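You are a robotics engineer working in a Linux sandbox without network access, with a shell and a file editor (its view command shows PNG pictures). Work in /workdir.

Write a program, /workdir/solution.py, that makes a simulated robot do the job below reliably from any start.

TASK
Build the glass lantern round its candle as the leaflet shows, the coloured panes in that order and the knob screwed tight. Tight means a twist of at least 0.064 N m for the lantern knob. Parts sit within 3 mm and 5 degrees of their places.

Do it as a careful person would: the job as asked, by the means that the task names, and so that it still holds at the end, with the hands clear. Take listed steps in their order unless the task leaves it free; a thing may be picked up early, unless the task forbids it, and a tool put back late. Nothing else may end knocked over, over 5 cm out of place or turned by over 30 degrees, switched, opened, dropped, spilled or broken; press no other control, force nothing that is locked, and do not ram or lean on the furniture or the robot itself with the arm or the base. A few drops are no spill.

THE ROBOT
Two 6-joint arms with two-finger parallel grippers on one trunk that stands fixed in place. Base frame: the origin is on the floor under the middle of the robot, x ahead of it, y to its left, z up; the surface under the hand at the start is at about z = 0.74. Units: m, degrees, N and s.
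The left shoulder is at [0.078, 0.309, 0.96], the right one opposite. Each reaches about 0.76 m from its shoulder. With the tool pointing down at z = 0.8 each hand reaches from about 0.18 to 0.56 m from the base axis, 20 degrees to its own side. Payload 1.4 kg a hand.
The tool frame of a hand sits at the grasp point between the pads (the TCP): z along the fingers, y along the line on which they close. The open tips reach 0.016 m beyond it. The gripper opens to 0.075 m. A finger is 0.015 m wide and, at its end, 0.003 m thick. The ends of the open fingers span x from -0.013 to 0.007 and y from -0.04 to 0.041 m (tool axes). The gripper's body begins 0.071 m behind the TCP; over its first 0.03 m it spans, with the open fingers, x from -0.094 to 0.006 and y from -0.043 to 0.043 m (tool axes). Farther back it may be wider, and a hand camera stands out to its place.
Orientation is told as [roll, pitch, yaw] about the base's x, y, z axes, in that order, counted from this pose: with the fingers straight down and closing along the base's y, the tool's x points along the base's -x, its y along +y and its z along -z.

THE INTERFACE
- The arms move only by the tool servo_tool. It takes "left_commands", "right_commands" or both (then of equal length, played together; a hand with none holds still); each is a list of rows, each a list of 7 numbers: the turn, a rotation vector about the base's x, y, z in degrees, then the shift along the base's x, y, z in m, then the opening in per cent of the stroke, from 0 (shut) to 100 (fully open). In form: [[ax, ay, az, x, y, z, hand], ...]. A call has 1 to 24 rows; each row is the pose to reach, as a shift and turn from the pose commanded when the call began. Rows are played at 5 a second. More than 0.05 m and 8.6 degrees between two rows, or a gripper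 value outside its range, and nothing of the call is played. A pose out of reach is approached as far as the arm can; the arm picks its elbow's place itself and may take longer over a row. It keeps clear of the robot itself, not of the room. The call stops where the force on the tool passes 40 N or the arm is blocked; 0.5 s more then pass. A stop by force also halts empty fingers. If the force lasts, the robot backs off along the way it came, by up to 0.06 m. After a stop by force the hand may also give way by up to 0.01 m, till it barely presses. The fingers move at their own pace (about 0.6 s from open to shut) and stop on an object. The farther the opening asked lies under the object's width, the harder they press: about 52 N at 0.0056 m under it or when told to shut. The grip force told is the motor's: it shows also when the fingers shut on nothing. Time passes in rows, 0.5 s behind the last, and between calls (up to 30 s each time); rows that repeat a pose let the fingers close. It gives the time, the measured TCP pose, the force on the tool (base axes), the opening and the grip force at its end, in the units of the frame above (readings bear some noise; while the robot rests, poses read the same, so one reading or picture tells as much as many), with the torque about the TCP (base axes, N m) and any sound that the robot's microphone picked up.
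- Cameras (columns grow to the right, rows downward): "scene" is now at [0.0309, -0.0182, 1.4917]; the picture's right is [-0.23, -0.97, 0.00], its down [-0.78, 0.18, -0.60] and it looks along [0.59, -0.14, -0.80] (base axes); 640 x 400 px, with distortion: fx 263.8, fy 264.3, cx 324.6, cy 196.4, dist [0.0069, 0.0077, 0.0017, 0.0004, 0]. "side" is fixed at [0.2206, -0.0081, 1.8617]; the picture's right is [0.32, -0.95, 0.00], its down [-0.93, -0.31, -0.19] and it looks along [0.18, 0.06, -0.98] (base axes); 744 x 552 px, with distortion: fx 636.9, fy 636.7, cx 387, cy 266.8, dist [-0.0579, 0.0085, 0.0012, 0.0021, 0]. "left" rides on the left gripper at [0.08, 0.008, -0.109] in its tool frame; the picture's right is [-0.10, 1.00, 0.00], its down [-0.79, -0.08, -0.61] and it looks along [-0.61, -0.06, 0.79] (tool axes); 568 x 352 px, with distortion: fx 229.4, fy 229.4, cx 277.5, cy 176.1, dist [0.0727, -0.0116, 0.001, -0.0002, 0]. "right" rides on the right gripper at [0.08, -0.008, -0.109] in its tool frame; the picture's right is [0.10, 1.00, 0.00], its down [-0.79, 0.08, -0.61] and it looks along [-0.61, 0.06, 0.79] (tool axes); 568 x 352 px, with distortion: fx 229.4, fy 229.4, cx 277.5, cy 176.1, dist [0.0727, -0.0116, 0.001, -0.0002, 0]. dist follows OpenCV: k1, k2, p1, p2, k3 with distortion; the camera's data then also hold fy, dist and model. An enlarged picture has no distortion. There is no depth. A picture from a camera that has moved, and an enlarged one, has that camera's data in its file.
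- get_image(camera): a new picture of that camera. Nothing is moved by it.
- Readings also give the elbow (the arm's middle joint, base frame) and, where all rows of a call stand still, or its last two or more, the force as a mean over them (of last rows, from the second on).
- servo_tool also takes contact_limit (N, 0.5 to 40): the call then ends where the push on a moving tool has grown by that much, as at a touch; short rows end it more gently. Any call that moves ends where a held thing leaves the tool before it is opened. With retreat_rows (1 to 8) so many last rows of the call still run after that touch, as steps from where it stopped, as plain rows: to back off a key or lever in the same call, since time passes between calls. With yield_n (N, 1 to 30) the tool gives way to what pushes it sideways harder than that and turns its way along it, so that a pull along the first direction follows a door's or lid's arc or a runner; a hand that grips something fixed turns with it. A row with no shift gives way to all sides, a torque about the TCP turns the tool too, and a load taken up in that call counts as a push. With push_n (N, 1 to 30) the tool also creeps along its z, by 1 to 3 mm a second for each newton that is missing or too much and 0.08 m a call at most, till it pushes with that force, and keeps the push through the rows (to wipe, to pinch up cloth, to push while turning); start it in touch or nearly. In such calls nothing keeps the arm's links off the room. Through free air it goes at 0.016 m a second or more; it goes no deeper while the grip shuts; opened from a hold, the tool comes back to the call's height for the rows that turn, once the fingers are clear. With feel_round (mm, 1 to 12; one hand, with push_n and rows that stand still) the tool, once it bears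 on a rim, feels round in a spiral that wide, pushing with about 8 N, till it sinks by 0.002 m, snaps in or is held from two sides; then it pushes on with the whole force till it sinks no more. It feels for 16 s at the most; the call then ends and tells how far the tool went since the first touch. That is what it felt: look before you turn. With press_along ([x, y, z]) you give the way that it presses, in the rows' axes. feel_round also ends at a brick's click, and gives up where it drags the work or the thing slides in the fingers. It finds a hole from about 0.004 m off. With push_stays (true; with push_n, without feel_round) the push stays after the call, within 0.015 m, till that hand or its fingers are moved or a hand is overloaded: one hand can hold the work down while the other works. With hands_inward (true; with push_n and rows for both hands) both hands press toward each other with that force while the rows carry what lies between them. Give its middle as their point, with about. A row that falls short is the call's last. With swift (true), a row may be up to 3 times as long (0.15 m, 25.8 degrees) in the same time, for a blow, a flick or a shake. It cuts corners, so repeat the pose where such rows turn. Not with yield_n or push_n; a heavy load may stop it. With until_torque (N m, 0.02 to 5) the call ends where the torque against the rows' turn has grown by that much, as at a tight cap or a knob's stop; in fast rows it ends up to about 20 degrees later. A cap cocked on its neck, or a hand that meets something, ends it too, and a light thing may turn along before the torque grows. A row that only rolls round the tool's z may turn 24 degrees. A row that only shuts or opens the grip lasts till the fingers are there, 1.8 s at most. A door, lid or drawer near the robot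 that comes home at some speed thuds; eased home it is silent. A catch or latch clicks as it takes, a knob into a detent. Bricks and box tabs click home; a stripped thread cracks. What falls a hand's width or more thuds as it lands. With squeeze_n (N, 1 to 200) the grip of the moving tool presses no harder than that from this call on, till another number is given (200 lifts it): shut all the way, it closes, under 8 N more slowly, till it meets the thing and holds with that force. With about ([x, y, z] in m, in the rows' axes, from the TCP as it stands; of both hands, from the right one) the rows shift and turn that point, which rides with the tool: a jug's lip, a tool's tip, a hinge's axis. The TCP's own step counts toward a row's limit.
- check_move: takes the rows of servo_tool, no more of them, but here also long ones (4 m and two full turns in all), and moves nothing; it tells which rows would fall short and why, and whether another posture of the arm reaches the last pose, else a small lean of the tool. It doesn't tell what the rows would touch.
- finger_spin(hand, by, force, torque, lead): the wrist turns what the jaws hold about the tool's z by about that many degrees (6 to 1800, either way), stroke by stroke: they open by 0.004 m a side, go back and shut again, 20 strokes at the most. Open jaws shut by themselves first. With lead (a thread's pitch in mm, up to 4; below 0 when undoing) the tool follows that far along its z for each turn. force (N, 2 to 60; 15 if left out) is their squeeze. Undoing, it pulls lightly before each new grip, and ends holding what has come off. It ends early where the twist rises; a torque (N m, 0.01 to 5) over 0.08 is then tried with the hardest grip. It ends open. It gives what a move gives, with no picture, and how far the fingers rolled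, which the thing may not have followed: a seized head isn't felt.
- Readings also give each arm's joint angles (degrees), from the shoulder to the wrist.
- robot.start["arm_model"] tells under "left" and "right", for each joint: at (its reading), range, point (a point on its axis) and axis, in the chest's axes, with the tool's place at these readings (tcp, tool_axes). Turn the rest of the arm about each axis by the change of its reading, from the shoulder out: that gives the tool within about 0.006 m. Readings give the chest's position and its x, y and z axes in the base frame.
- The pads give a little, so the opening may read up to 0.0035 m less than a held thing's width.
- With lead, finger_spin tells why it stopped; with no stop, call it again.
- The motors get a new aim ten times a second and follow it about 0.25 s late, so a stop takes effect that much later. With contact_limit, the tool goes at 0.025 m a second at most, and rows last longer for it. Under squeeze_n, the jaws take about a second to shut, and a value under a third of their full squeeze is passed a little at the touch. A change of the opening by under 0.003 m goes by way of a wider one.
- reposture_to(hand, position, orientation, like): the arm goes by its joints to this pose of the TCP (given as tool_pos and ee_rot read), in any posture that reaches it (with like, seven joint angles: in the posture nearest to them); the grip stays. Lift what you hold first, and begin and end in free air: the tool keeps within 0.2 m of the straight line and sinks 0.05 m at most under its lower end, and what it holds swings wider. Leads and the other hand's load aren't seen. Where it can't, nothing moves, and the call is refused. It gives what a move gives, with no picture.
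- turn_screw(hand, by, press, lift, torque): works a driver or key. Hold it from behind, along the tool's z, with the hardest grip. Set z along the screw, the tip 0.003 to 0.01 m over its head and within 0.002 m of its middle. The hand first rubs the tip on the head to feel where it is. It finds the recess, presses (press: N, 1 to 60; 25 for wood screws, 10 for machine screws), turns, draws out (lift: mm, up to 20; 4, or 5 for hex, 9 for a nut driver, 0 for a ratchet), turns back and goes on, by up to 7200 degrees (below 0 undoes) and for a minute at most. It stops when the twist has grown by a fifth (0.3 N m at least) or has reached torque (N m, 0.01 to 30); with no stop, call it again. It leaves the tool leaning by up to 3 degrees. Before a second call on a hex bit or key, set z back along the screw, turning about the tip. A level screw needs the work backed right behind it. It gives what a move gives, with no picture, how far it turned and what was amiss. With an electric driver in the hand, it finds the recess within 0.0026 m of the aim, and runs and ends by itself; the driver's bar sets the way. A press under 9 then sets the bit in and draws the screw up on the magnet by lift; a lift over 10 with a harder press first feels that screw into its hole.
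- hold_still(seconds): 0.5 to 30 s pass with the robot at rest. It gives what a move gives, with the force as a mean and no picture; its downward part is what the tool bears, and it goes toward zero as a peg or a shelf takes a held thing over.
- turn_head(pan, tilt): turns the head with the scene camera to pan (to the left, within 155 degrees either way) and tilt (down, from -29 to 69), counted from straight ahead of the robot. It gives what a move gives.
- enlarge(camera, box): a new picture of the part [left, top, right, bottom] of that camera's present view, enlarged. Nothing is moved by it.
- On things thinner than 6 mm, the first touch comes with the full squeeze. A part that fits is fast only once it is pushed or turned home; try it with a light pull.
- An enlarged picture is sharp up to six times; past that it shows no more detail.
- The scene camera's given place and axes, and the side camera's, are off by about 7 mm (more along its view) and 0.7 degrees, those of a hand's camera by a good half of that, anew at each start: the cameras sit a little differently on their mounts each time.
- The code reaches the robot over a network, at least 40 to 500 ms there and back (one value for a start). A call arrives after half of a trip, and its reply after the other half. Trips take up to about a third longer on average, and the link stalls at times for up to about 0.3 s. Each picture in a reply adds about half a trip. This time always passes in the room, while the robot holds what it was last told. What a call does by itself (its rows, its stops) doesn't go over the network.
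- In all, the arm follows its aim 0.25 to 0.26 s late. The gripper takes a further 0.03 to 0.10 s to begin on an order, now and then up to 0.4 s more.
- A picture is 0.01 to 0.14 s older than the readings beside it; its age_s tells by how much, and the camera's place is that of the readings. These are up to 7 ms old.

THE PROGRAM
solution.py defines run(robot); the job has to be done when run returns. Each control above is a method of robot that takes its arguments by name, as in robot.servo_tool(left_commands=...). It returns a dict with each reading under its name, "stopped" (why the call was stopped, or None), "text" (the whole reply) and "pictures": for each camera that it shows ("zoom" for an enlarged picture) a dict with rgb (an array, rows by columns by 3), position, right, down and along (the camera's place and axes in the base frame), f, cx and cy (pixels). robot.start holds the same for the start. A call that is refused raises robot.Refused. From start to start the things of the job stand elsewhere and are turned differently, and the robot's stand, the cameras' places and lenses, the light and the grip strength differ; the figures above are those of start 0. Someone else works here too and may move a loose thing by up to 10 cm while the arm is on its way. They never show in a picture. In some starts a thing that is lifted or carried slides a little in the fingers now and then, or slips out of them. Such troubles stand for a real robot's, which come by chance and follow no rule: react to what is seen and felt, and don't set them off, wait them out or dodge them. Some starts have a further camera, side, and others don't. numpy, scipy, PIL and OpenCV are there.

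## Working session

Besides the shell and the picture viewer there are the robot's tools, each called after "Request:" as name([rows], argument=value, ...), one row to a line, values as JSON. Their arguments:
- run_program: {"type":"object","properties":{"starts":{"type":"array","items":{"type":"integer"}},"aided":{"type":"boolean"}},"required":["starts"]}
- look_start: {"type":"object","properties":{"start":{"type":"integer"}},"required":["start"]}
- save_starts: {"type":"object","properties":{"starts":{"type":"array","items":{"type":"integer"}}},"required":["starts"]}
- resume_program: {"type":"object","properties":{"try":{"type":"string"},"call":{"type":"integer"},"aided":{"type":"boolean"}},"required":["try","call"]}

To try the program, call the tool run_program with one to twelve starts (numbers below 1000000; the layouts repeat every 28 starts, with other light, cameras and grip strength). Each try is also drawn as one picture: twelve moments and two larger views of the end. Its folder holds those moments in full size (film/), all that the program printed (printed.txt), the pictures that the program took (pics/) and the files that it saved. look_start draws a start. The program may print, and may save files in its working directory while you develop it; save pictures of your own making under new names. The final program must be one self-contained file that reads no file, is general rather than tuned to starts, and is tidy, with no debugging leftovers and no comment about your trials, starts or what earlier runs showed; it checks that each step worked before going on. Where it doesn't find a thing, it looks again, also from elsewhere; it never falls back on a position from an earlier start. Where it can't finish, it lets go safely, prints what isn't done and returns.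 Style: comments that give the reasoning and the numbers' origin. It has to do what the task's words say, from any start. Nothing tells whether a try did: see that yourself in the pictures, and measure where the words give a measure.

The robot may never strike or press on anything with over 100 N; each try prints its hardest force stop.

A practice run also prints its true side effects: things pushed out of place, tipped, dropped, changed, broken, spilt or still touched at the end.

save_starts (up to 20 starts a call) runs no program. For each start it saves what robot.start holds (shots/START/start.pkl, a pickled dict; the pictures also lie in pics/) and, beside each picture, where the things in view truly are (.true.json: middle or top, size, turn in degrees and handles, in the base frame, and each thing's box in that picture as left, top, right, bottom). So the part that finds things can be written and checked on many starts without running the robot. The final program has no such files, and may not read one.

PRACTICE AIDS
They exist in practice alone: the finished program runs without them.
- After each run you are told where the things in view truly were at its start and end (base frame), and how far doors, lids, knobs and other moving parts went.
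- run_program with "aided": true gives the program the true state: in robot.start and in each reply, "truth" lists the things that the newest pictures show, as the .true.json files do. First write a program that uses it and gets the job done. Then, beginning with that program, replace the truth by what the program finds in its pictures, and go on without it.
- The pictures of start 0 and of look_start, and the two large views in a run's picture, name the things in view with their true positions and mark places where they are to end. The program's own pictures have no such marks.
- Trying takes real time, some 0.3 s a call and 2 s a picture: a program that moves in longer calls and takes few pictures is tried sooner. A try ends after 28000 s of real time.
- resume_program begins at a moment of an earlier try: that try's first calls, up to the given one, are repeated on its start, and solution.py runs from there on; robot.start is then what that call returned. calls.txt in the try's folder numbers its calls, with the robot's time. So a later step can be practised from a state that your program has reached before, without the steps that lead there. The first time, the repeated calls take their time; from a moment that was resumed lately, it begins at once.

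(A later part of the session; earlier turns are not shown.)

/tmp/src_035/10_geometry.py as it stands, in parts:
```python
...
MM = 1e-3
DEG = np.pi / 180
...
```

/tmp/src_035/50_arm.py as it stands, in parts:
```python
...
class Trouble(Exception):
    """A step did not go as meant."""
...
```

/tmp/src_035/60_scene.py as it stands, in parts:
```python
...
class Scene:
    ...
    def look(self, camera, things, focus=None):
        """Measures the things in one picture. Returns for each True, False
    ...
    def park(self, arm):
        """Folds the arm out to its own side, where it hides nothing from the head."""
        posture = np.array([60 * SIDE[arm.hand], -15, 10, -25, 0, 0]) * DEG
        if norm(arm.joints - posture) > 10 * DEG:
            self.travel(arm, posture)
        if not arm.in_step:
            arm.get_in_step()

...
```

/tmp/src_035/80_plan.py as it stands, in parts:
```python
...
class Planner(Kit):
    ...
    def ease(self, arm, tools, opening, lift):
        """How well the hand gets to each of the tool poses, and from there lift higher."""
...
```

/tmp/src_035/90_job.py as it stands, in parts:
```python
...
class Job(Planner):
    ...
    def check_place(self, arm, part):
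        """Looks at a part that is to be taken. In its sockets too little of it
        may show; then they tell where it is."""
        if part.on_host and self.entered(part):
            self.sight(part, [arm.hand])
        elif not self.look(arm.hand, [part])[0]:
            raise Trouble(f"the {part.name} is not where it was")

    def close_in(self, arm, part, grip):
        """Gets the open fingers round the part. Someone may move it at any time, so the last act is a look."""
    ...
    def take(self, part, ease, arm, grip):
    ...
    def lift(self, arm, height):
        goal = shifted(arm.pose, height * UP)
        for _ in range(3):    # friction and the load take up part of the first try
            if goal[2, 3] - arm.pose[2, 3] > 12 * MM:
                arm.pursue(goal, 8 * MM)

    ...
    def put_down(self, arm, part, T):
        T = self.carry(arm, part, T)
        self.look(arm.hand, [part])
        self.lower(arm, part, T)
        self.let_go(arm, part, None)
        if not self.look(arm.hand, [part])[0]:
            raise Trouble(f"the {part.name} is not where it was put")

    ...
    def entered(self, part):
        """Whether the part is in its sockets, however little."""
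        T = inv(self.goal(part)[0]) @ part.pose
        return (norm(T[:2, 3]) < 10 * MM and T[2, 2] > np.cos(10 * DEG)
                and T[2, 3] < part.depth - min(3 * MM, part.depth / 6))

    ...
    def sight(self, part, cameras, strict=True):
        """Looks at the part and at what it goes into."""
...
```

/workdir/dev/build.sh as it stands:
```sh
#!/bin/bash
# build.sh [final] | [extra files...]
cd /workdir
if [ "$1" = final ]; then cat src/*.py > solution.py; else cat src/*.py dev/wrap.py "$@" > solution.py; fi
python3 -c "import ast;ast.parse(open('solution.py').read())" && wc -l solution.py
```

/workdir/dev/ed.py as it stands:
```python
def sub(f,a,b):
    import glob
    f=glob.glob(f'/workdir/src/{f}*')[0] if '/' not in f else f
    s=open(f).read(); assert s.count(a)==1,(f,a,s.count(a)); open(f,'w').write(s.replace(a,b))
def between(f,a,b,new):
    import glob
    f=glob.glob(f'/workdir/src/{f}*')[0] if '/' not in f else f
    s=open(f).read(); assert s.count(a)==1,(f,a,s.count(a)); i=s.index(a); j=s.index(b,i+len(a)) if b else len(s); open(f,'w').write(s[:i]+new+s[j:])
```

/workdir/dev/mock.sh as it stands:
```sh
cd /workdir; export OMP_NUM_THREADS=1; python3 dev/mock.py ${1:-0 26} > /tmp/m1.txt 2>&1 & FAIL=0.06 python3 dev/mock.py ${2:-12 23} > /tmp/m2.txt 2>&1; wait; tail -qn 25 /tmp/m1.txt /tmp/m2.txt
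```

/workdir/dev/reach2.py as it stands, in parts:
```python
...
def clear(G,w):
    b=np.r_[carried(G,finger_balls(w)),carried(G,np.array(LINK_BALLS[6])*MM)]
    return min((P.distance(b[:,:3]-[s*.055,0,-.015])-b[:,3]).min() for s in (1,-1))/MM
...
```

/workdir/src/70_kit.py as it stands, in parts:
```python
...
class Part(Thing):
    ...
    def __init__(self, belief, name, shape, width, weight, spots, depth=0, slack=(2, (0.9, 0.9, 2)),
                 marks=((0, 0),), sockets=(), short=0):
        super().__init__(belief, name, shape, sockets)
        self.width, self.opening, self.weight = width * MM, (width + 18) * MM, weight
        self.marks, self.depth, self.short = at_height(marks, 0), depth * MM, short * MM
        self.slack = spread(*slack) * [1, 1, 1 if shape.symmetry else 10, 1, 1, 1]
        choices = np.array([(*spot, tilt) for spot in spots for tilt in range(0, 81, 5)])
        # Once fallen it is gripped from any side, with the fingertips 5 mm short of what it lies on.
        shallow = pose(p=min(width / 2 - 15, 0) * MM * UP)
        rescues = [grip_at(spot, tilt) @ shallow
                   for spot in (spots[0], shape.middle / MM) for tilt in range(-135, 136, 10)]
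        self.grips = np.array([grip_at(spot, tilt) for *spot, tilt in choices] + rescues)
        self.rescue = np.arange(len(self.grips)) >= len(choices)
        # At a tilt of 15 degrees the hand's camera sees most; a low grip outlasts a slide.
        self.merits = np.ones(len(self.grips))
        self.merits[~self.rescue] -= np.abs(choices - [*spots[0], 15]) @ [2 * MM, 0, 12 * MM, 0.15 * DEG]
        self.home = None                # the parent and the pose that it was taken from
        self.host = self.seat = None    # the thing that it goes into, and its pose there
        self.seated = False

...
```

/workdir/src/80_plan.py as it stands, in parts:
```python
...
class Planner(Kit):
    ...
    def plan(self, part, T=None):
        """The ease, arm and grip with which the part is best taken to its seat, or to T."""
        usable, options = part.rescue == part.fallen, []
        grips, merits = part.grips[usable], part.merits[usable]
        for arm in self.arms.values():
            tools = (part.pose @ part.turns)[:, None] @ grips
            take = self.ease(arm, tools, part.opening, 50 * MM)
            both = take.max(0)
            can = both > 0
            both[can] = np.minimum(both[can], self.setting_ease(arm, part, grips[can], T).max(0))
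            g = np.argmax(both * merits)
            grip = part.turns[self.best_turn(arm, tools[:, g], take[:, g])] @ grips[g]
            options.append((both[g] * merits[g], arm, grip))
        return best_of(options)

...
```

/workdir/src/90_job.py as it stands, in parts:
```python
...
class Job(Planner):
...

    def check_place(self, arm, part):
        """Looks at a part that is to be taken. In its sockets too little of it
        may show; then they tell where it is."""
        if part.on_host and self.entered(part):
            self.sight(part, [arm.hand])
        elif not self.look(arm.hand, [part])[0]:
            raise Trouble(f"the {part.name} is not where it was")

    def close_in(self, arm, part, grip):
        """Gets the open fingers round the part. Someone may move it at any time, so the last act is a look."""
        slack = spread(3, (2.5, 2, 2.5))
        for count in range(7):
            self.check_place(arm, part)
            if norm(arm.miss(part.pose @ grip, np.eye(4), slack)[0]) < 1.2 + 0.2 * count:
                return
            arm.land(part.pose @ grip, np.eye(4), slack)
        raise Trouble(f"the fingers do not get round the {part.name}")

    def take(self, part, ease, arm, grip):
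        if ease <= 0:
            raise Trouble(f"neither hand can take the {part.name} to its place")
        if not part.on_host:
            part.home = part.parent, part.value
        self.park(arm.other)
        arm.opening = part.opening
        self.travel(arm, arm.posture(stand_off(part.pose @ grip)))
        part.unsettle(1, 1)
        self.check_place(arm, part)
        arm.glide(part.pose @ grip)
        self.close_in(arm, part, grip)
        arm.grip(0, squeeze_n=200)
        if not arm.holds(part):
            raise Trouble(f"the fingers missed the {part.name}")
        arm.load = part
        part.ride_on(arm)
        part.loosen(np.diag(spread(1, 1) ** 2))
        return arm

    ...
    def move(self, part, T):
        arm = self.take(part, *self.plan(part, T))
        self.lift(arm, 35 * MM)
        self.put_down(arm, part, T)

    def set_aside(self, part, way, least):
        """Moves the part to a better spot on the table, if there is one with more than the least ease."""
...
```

View /tmp/v.png

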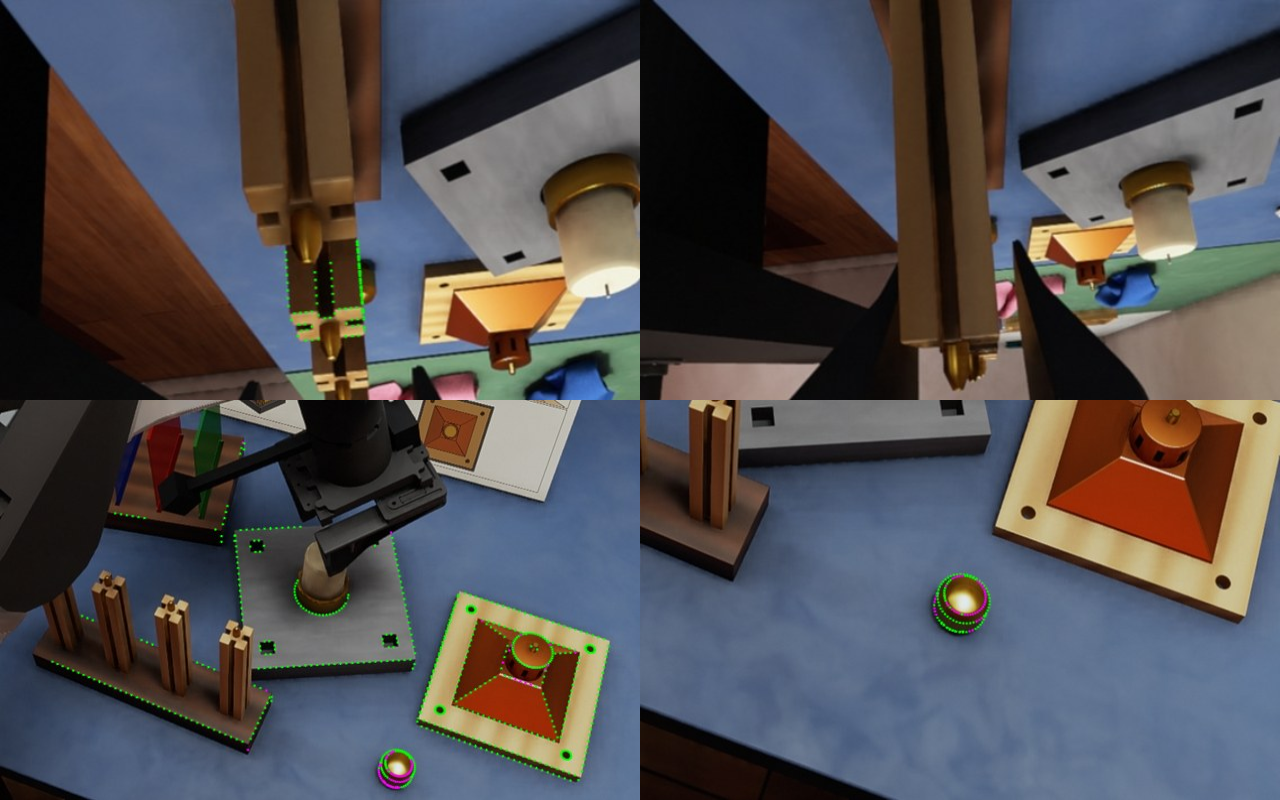

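```bash
cd /workdir; cat > /tmp/e1.py <<'EOF'
exec(open('/workdir/dev/ed.py').read())
between('90','    def check_place(','    def close_in(','''    def check_place(self, arm, part):
        """Looks at a part that is to be taken. In its sockets too little of it may
        show; then they tell where it is. A neighbour may hide it from the hand."""
        if part.on_host and self.entered(part):
            self.sight(part, [arm.hand])
        elif not (seen := self.look(arm.hand, [part])[0]):
            if seen is False or self.look("scene", [part])[0] is False:
                raise Trouble(f"the {part.name} is not where it was")

''')
sub('90','''            part.home = part.parent, part.value
        self.park(arm.other)''','''            part.home = part.parent, part.value
        part.tries.append((arm, part.pose @ grip))
        self.park(arm.other)''')
sub('90','''        if not self.look(arm.hand, [part])[0]:
            raise Trouble(f"the {part.name} is not where it was put")
''','''        if not self.look(arm.hand, [part])[0]:
            raise Trouble(f"the {part.name} is not where it was put")
''')
sub('90','''        self.lift(arm, 35 * MM)
        self.put_down(arm, part, T)
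''','''        self.lift(arm, 35 * MM)
        self.put_down(arm, part, T)
        part.tries.clear()
''')
sub('70','''        self.host = self.seat = None    # the thing that it goes into, and its pose there
''','''        self.tries = []                 # the arms and tool poses with which it has been taken in vain
        self.host = self.seat = None    # the thing that it goes into, and its pose there
''')
sub('80','''            take = self.ease(arm, tools, part.opening, 50 * MM)
''','''            take = self.ease(arm, tools, part.opening, 50 * MM)
            for tried in [tool for other, tool in part.tries if other is arm]:    # what has failed gives way
                take[(tools * tried)[..., :3, :3].sum((2, 3)) > 1 + 2 * np.cos(25 * DEG)] *= 0.7
''')
EOF
python3 /tmp/e1.py; grep -ho "scene.* knob:[0-9.]*/[0-9]*" runs/03[45]*/log.txt | grep -o " knob:[0-9.]*" | cut -d: -f2 | sort -n | awk '{a[NR]=$1} END{for(p=0;p<=10;p++) printf "%s ", a[int(1+(NR-1)*p/10)]; print NR}'
for r in runs/03[45]*; do echo -n "$r: "; grep -E "look scene knob:|identify scene knob" $r/log.txt | head -12 | sed -E 's/.*(identify scene knob [0-9.]+ +(fallen )?\[.([0-9.]+)).*/I\3/; s/.*knob:([0-9.\/None]+).*/\1/' | tr '\n' ' '; echo; done; sed -n '/^def knob_shape/,/^def /p' src/20_shapes.py
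```

```text
0.00 0.49 0.52 0.54 0.55 0.57 0.59 0.64 0.68 0.81 0.94 316
runs/034_start0: I0.77 0.73/62 None 
runs/034_start1: I0.84 0.81/43 I0.84 I0.82 0.92/24 I0.82 I0.77 None I0.98 I0.79 
runs/034_start10: I0.83 0.81/134 
runs/034_start12: I0.71 
runs/034_start14: I0.78 
runs/034_start2: I0.81 0.11/63 132 t224   identify scene knob 0.63  [None, None, None] False [array([ 451., -145.,  754.])] I0.82 0.84/144 
runs/034_start3: I0.80 0.87/54 I0.88 I0.85 0.80/49 I0.53 I0.00 0.38/136 I0.61 I0.60 0.00/143 I0.51 
runs/034_start4: I0.84 0.82/140 0.84/140 0.88/140 0.86/140 0.85/140 0.85/140 
runs/034_start6: I0.80 0.91/76 
runs/034_start8: I0.80 
runs/035_start10: I0.84 
runs/035_start11: I0.76 None None None None None None None None None 
runs/035_start13: I0.67 0.67/133 
runs/035_start15: I0.80 0.81/134 0.79/134 0.81/134 0.81/134 0.80/134 
runs/035_start3: I0.80 0.86/51 I0.90 I0.86 0.00/140 I0.85 I0.85 None I0.91 I0.00 0.41/140 I0.85 
runs/035_start5: I0.75 None 55 t80   identify scene knob 0.63  [] False [array([ 309., -171.,  754.])] I0.00 0.32/118 I0.76 I0.77 None I0.53 I0.00 0.35/118 I0.52 
runs/035_start7: I0.77 0.76/75 I0.77 I0.00 0.28/123 I0.76 0.80/49 I0.69 I0.00 0.37/135 I0.76 0.72/18 
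runs/035_start9: I0.81 0.94/31 I0.87 I0.73 I0.00 0.36/120 I0.77 0.79/77 77 t108   identify scene knob 0.63  [] False [array([ 344., -228.,  754.])] I0.00 0.35/120 I0.81 
def knob_shape():
    shape = Shape(0)
    shape.lathe([(11, 0), (11, 4.2), (14, 7), (14, 20.1), (11.1, 24.9), (5, 27.7)], rings=range(5))
    shape.ring(4.2, 0)
    return shape


def block_shape(length, width, height):
```

```bash
cd /workdir; cat src/20_shapes.py; ls dev shots | head -80
```

```text
# ---------------------------------------------------------------- shapes

def rectangle(length, width=None, x=0, y=0):
    half = np.array([length, width or length]) / 2
    return np.array([[1, -1], [1, 1], [-1, 1], [-1, -1]]) * half + [x, y]


def circle(count):
    angles = (np.arange(count) + 0.5) * 2 * np.pi / count
    return np.c_[np.cos(angles), np.sin(angles)]


def at_height(outline, z):
    return np.c_[outline, np.full(len(outline), z)] * MM


class Shape:
    """The edges that the cameras look for, and the convex solids that hide
    other things and are kept clear of. Sizes go in as mm; z = 0 is the foot."""

    def __init__(self, symmetry=1, colour="warm", bevel=0.1):
        self.symmetry = symmetry    # turns about z that look alike; 0 if round
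        self.bevel = bevel * MM     # how far an edge may seem off because it isn't sharp
        self.yaws = np.arange(0, 360 / symmetry, 4) * DEG if symmetry else [0]
        self.colour, self.glass = colour, colour in PANES_FROM_ABOVE
        self.edges, self.cones, self.solids = [], [], []
        self.hull = np.zeros((0, 3))

    def line(self, a, b):
        self.edges.append(np.array([[a, b]], float) * MM)

    def loop(self, outline, z):
        for a, b in zip(outline, np.roll(outline, -1, 0)):
            self.line([*a, z], [*b, z])

    def ring(self, radius, z, x=0, y=0):
        """A circle as short tangents, so that every sample lies on it."""
        rays = circle(48 if radius > 10 else 16)
        points, along = rays * radius + [x, y], rays[:, ::-1] * [-0.05, 0.05]
        tangents = np.stack([at_height(points - along, z), at_height(points + along, z)], 1)
        self.edges += np.split(tangents, 4)

    def solid(self, lower, z0, z1, upper=None):
        a, b = at_height(lower, z0), at_height(lower if upper is None else upper, z1)
        normals = np.cross(np.roll(a + b, -1, 0) - a - b, b - a)
        normals = np.r_[normals, normals * [1, 1, 0], [UP, -UP]]    # upright planes box a taper in
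        normals = np.unique((normals / norm(normals, axis=1)[:, None]).round(9), axis=0)
        self.solids.append((normals, (np.r_[a, b] @ normals.T).max(0)))
        rims = zip(np.r_[a, b, a], np.r_[np.roll(a, 1, 0), np.roll(b, 1, 0), b])
        points = [np.linspace(p, q, int(norm(q - p) / (16 * MM)) + 2) for p, q in rims]
        self.hull = np.unique(np.concatenate([self.hull] + points).round(5), axis=0)
        self.middle = (self.hull.min(0) + self.hull.max(0)) / 2
        self.radius = norm(self.hull - self.middle, axis=1).max()

    def prism(self, lower, z0, z1, upper=None, foot=True):
        upper = lower if upper is None else upper
        self.solid(lower, z0, z1, upper)
        self.loop(upper, z1)
        if foot:
            self.loop(lower, z0)
        for a, b in zip(lower, upper):
            self.line([*a, z0], [*b, z1])

    def lathe(self, profile, rings=()):
        for (r0, z0), (r1, z1) in zip(profile, profile[1:]):
            self.cones.append(np.array([r0, z0, r1, z1]) * MM)
            rays = circle(12 if r0 > 5 else 6)
            self.solid(rays * r0, z0, z1, rays * r1)
        for i in rings:
            self.ring(*profile[i])

    def slanted(self, degrees):
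        """Its pose when tipped so far, with its middle over the origin and its lowest point at z = 0."""
        T = pose(turn([degrees * DEG, 0, 0])) @ pose(p=-self.middle * UP)
        return shifted(T, -apply(T, self.hull)[:, 2].min() * UP)

    def tumbles(self):
        """Turns about its middle that point it every way, 30 degrees apart."""
        tips = [np.r_[axis, 0] * angle * DEG for axis in circle(12) for angle in range(30, 180, 30)]
        return np.array([pose(turn(tip), self.middle) @ pose(p=-self.middle) for tip in tips + [(np.pi, 0, 0)]])

    def segments(self, eye):
        """All edges, with the round parts' outlines as seen from eye, and each one's number."""
        edges = list(self.edges)
        bearing, distance = np.arctan2(eye[1], eye[0]), np.hypot(eye[0], eye[1])
        for r0, z0, r1, z1 in self.cones:
            cosine = (r0 + (r1 - r0) * (eye[2] - z0) / (z1 - z0)) / distance
            if abs(cosine) < 1:
                for a in bearing + np.arccos(cosine) * np.array([1, -1]):
                    ray = np.array([np.cos(a), np.sin(a)])
                    edges.append(np.array([[[*ray * r0, z0], [*ray * r1, z1]]]))
        return np.concatenate(edges), np.repeat(np.arange(len(edges)), list(map(len, edges)))

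    def hides(self, eye, points, grow):
        """Which of the points have one of the solids, grown so much, between them and eye."""
        hidden = np.zeros(len(points), bool)
        for normals, offsets in self.solids:
            a, b = points @ normals.T - offsets - grow, normals @ eye - offsets - grow
            crossing = a / np.where(a == b, 1, a - b)
            enter = np.where(a > 0, np.where(b < 0, crossing, 2), 0).max(1)
            leave = np.where((a <= 0) & (b > 0), crossing, 1).min(1)
            hidden |= enter < leave
        return hidden

    def distance(self, points):
        """Distance to the nearest solid; too small, never too large, off its corners."""
        return np.min([(points @ n.T - d).max(-1) for n, d in self.solids], 0)


# The kit's sizes in mm, measured on enlarged pictures of its parts.
PITCH = 110             # between the sockets of the base, and the holes of the roof
BASE_TOP = 26
TENON = 15              # the length of a post's square foot
POST_TOP = 140          # from the post's foot, without the pin
PANE = (98, 3, 122)
CHIMNEY_TOP = 64
STUD_TOP = 73
PANES_FROM_ABOVE = ("red", "yellow", "green", "blue")    # the leaflet's ring, anticlockwise


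def base_shape():
    shape = Shape(4, "grey")
    shape.prism(rectangle(150), 0, BASE_TOP, foot=False)    # its foot is lost in shadow
    for x, y in rectangle(PITCH):
        shape.loop(rectangle(13, 13, x, y), BASE_TOP)
    shape.ring(24.75, BASE_TOP)
    return shape


def cup_shape():
    shape = Shape(0, bevel=0.35)
    shape.lathe([(23.5, 0), (23.5, 31.7)], rings=(0, 1))
    shape.ring(21.1, 31.8)
    return shape


def candle_shape():
    shape = Shape(0, "wax", bevel=0.25)
    shape.lathe([(19, 0), (19, 66.5), (17, 69.3)], rings=(0, 2))
    shape.solid(rectangle(2), 69, 77)
    return shape


def post_shape():
    shape = Shape(4)
    shape.prism(rectangle(12), 2, TENON)
    shape.solid(rectangle(20), TENON + 0.5, POST_TOP)
    side = np.array([10 - 10j, 10 - 2.25j, 5 - 2.25j, 5 + 2.25j, 10 + 2.25j])    # with its groove
    outline = np.array([(corner.real, corner.imag) for k in range(4) for corner in side * 1j ** k])
    shape.loop(outline, TENON + 0.5)
    shape.loop(outline, POST_TOP)
    for x, y in outline[np.abs(outline).max(1) > 9]:
        shape.line([x, y, TENON], [x, y, POST_TOP])
    shape.solid(circle(6) * 3.3, POST_TOP, POST_TOP + 10)
    return shape


def pane_shape(colour):
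    shape = Shape(2, colour)
    shape.prism(rectangle(*PANE[:2]), 0, PANE[2])
    return shape


def roof_shape():
    shape = Shape(4)
    shape.prism(rectangle(140), 0, 12)
    for x, y in rectangle(PITCH):
        shape.ring(4.1, 12, x, y)
    shape.prism(rectangle(94.2), 13.9, 40, rectangle(35.7))
    shape.lathe([(16.6, 40), (16.6, CHIMNEY_TOP)], rings=(1,))
    shape.lathe([(2.7, CHIMNEY_TOP), (2.7, STUD_TOP)])
    return shape


def knob_shape():
    shape = Shape(0)
    shape.lathe([(11, 0), (11, 4.2), (14, 7), (14, 20.1), (11.1, 24.9), (5, 27.7)], rings=range(5))
    shape.ring(4.2, 0)
    return shape


def block_shape(length, width, height):
    shape = Shape(2)
    shape.prism(rectangle(length, width), 0, height, foot=False)
    return shape


def leaflet_shape():
    """An A3 card that leans back on a stand and faces the robot."""
    shape = Shape(1, "pale")
    shape.yaws = np.arange(-48, 49, 4) * DEG
    shape.solid(rectangle(190, 420, 28), 0, 265, rectangle(4, 420, 69))
    corners = [(-67, -210, 1), (-67, 210, 1), (67, 210, 265), (67, -210, 265)]
    for a, b in zip(corners, np.roll(corners, 1, 0)):
        shape.line(a, b)
    return shape


# ---------------------------------------------------------------- the arm's body
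# Measured on pictures that one hand took of the other, in mm.

# Sections of a finger in the tool frame: z, least x, most x, thickness.
FINGER = np.array([[-65, -90, 9, 23], [-50, -56, 8, 21], [-40, -43, 8, 17],
                   [-20, -29, 7, 10], [0, -17, 6, 5], [16, -7, 5, 3]])
STROKE = 75 * MM
PAD = np.array([-3, 0, 6]) * MM    # the middle of the finger pads
# Balls (x, y, z, radius) round the upper arm, the forearm, the wrist and, in the
# tool frame, round the gripper's body and its camera.
LINK_BALLS = {
    1: [(0, 0, z, 48) for z in (70, 135, 200, 264)],
    2: [(x, 0, 60, 42) for x in (50, 100, 150, 200, 245)],
    3: [(38, 0, -30, 42), (68, 0, -74, 42), (0, 0, -74, 42)],
    6: [(x, y, -79, 16) for x in (-78, -55, -32, -9) for y in (-31, 0, 31)]
       + [(-44, 0, -120, 36), (-75, 0, -100, 22), (85, 0, -120, 24)]
       + [(x, 0, -123, 12) for x in (5, 28, 50)]}


def trunk_shape():
    """The shelf that the arms stand on, as far as check_move guards it, and the head's mast."""
    shape = block_shape(356, 900, 160)
    shape.solid(rectangle(80, 80, -40), 160, 800)
    return shape


@lru_cache
def finger_shape(opening):
    shape = Shape()
    for side in (1, -1):
        cuts = [rectangle(x1 - x0, thick, (x0 + x1) / 2, side * (opening / MM + thick) / 2)
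                for _, x0, x1, thick in FINGER]
        for i in range(len(FINGER) - 1):
            shape.solid(cuts[i], FINGER[i, 0], FINGER[i + 1, 0], cuts[i + 1])
    shape.solid(rectangle(98, 90, -43), -92, -65)
    return shape


@lru_cache
def finger_balls(opening):
    balls = []
    for z in (14.5, 7, -1, -9, -18, -28, -40, -55):
        x0, x1, thick = (np.interp(z, FINGER[:, 0], column) for column in FINGER.T[1:])
        for x in np.linspace(x0 + thick / 2, x1 - thick / 2, 3 if z > -50 else 4):
            balls += [(x, side * (opening / MM + thick) / 2, z, thick / 2) for side in (1, -1)]
    return np.array(balls) * MM


def link_balls(frames):
    return np.concatenate([carried(frames[k], np.array(balls) * MM)
                           for k, balls in LINK_BALLS.items()], -2)
dev:
build.sh
cal0.py
creep.py
crop.py
cupfit.py
dims.py
ed.py
fake.py
fing.py
heights.py
id1.py
id2.pkl
id2.py
id3.py
id4.py
kin0.py
lib.py
load.py
mock.py
mock.sh
mont.py
off.py
p28.sh
plan28.py
reach.py
reach2.py
reach3.py
seat.py
show.sh
summ.py
t_find.py
twist.py
wrap.py
x_drop.py

shots:
0
1
10
1004
11
12
13
14
15
16
17
18
19
2
20
20005
21
22
23
24
25
26
27
28
29
3
300006
4
4321
5
58
6
7
777777
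8
87
9
999
```

```bash
cd /workdir; bash dev/build.sh; time bash dev/mock.sh "26 13" "12 23"
```

```text
2424 solution.py
The lantern is built and its knob is tight.
26 calls 244 t 753 cpu 26
The lantern is built and its knob is tight.
13 calls 242 t 746 cpu 35
At the cup: the base does not follow the hand.
At the green pane: the green pane is not where it was.
At the roof: the roof is not where it was.
At the roof: the roof is not where it was.
At the knob: something has been moved.
The lantern is built and its knob is tight.
12 calls 301 t 894 cpu 38
At the cup: the base does not follow the hand.
At the cup: the base does not follow the hand.
At the post 4: the post 4 is not where it was.
At the knob: the knob is not where it was.
The lantern is built and its knob is tight.
23 calls 297 t 891 cpu 76
real	1m55.127s
user	2m43.567s
sys	0m2.991s
```

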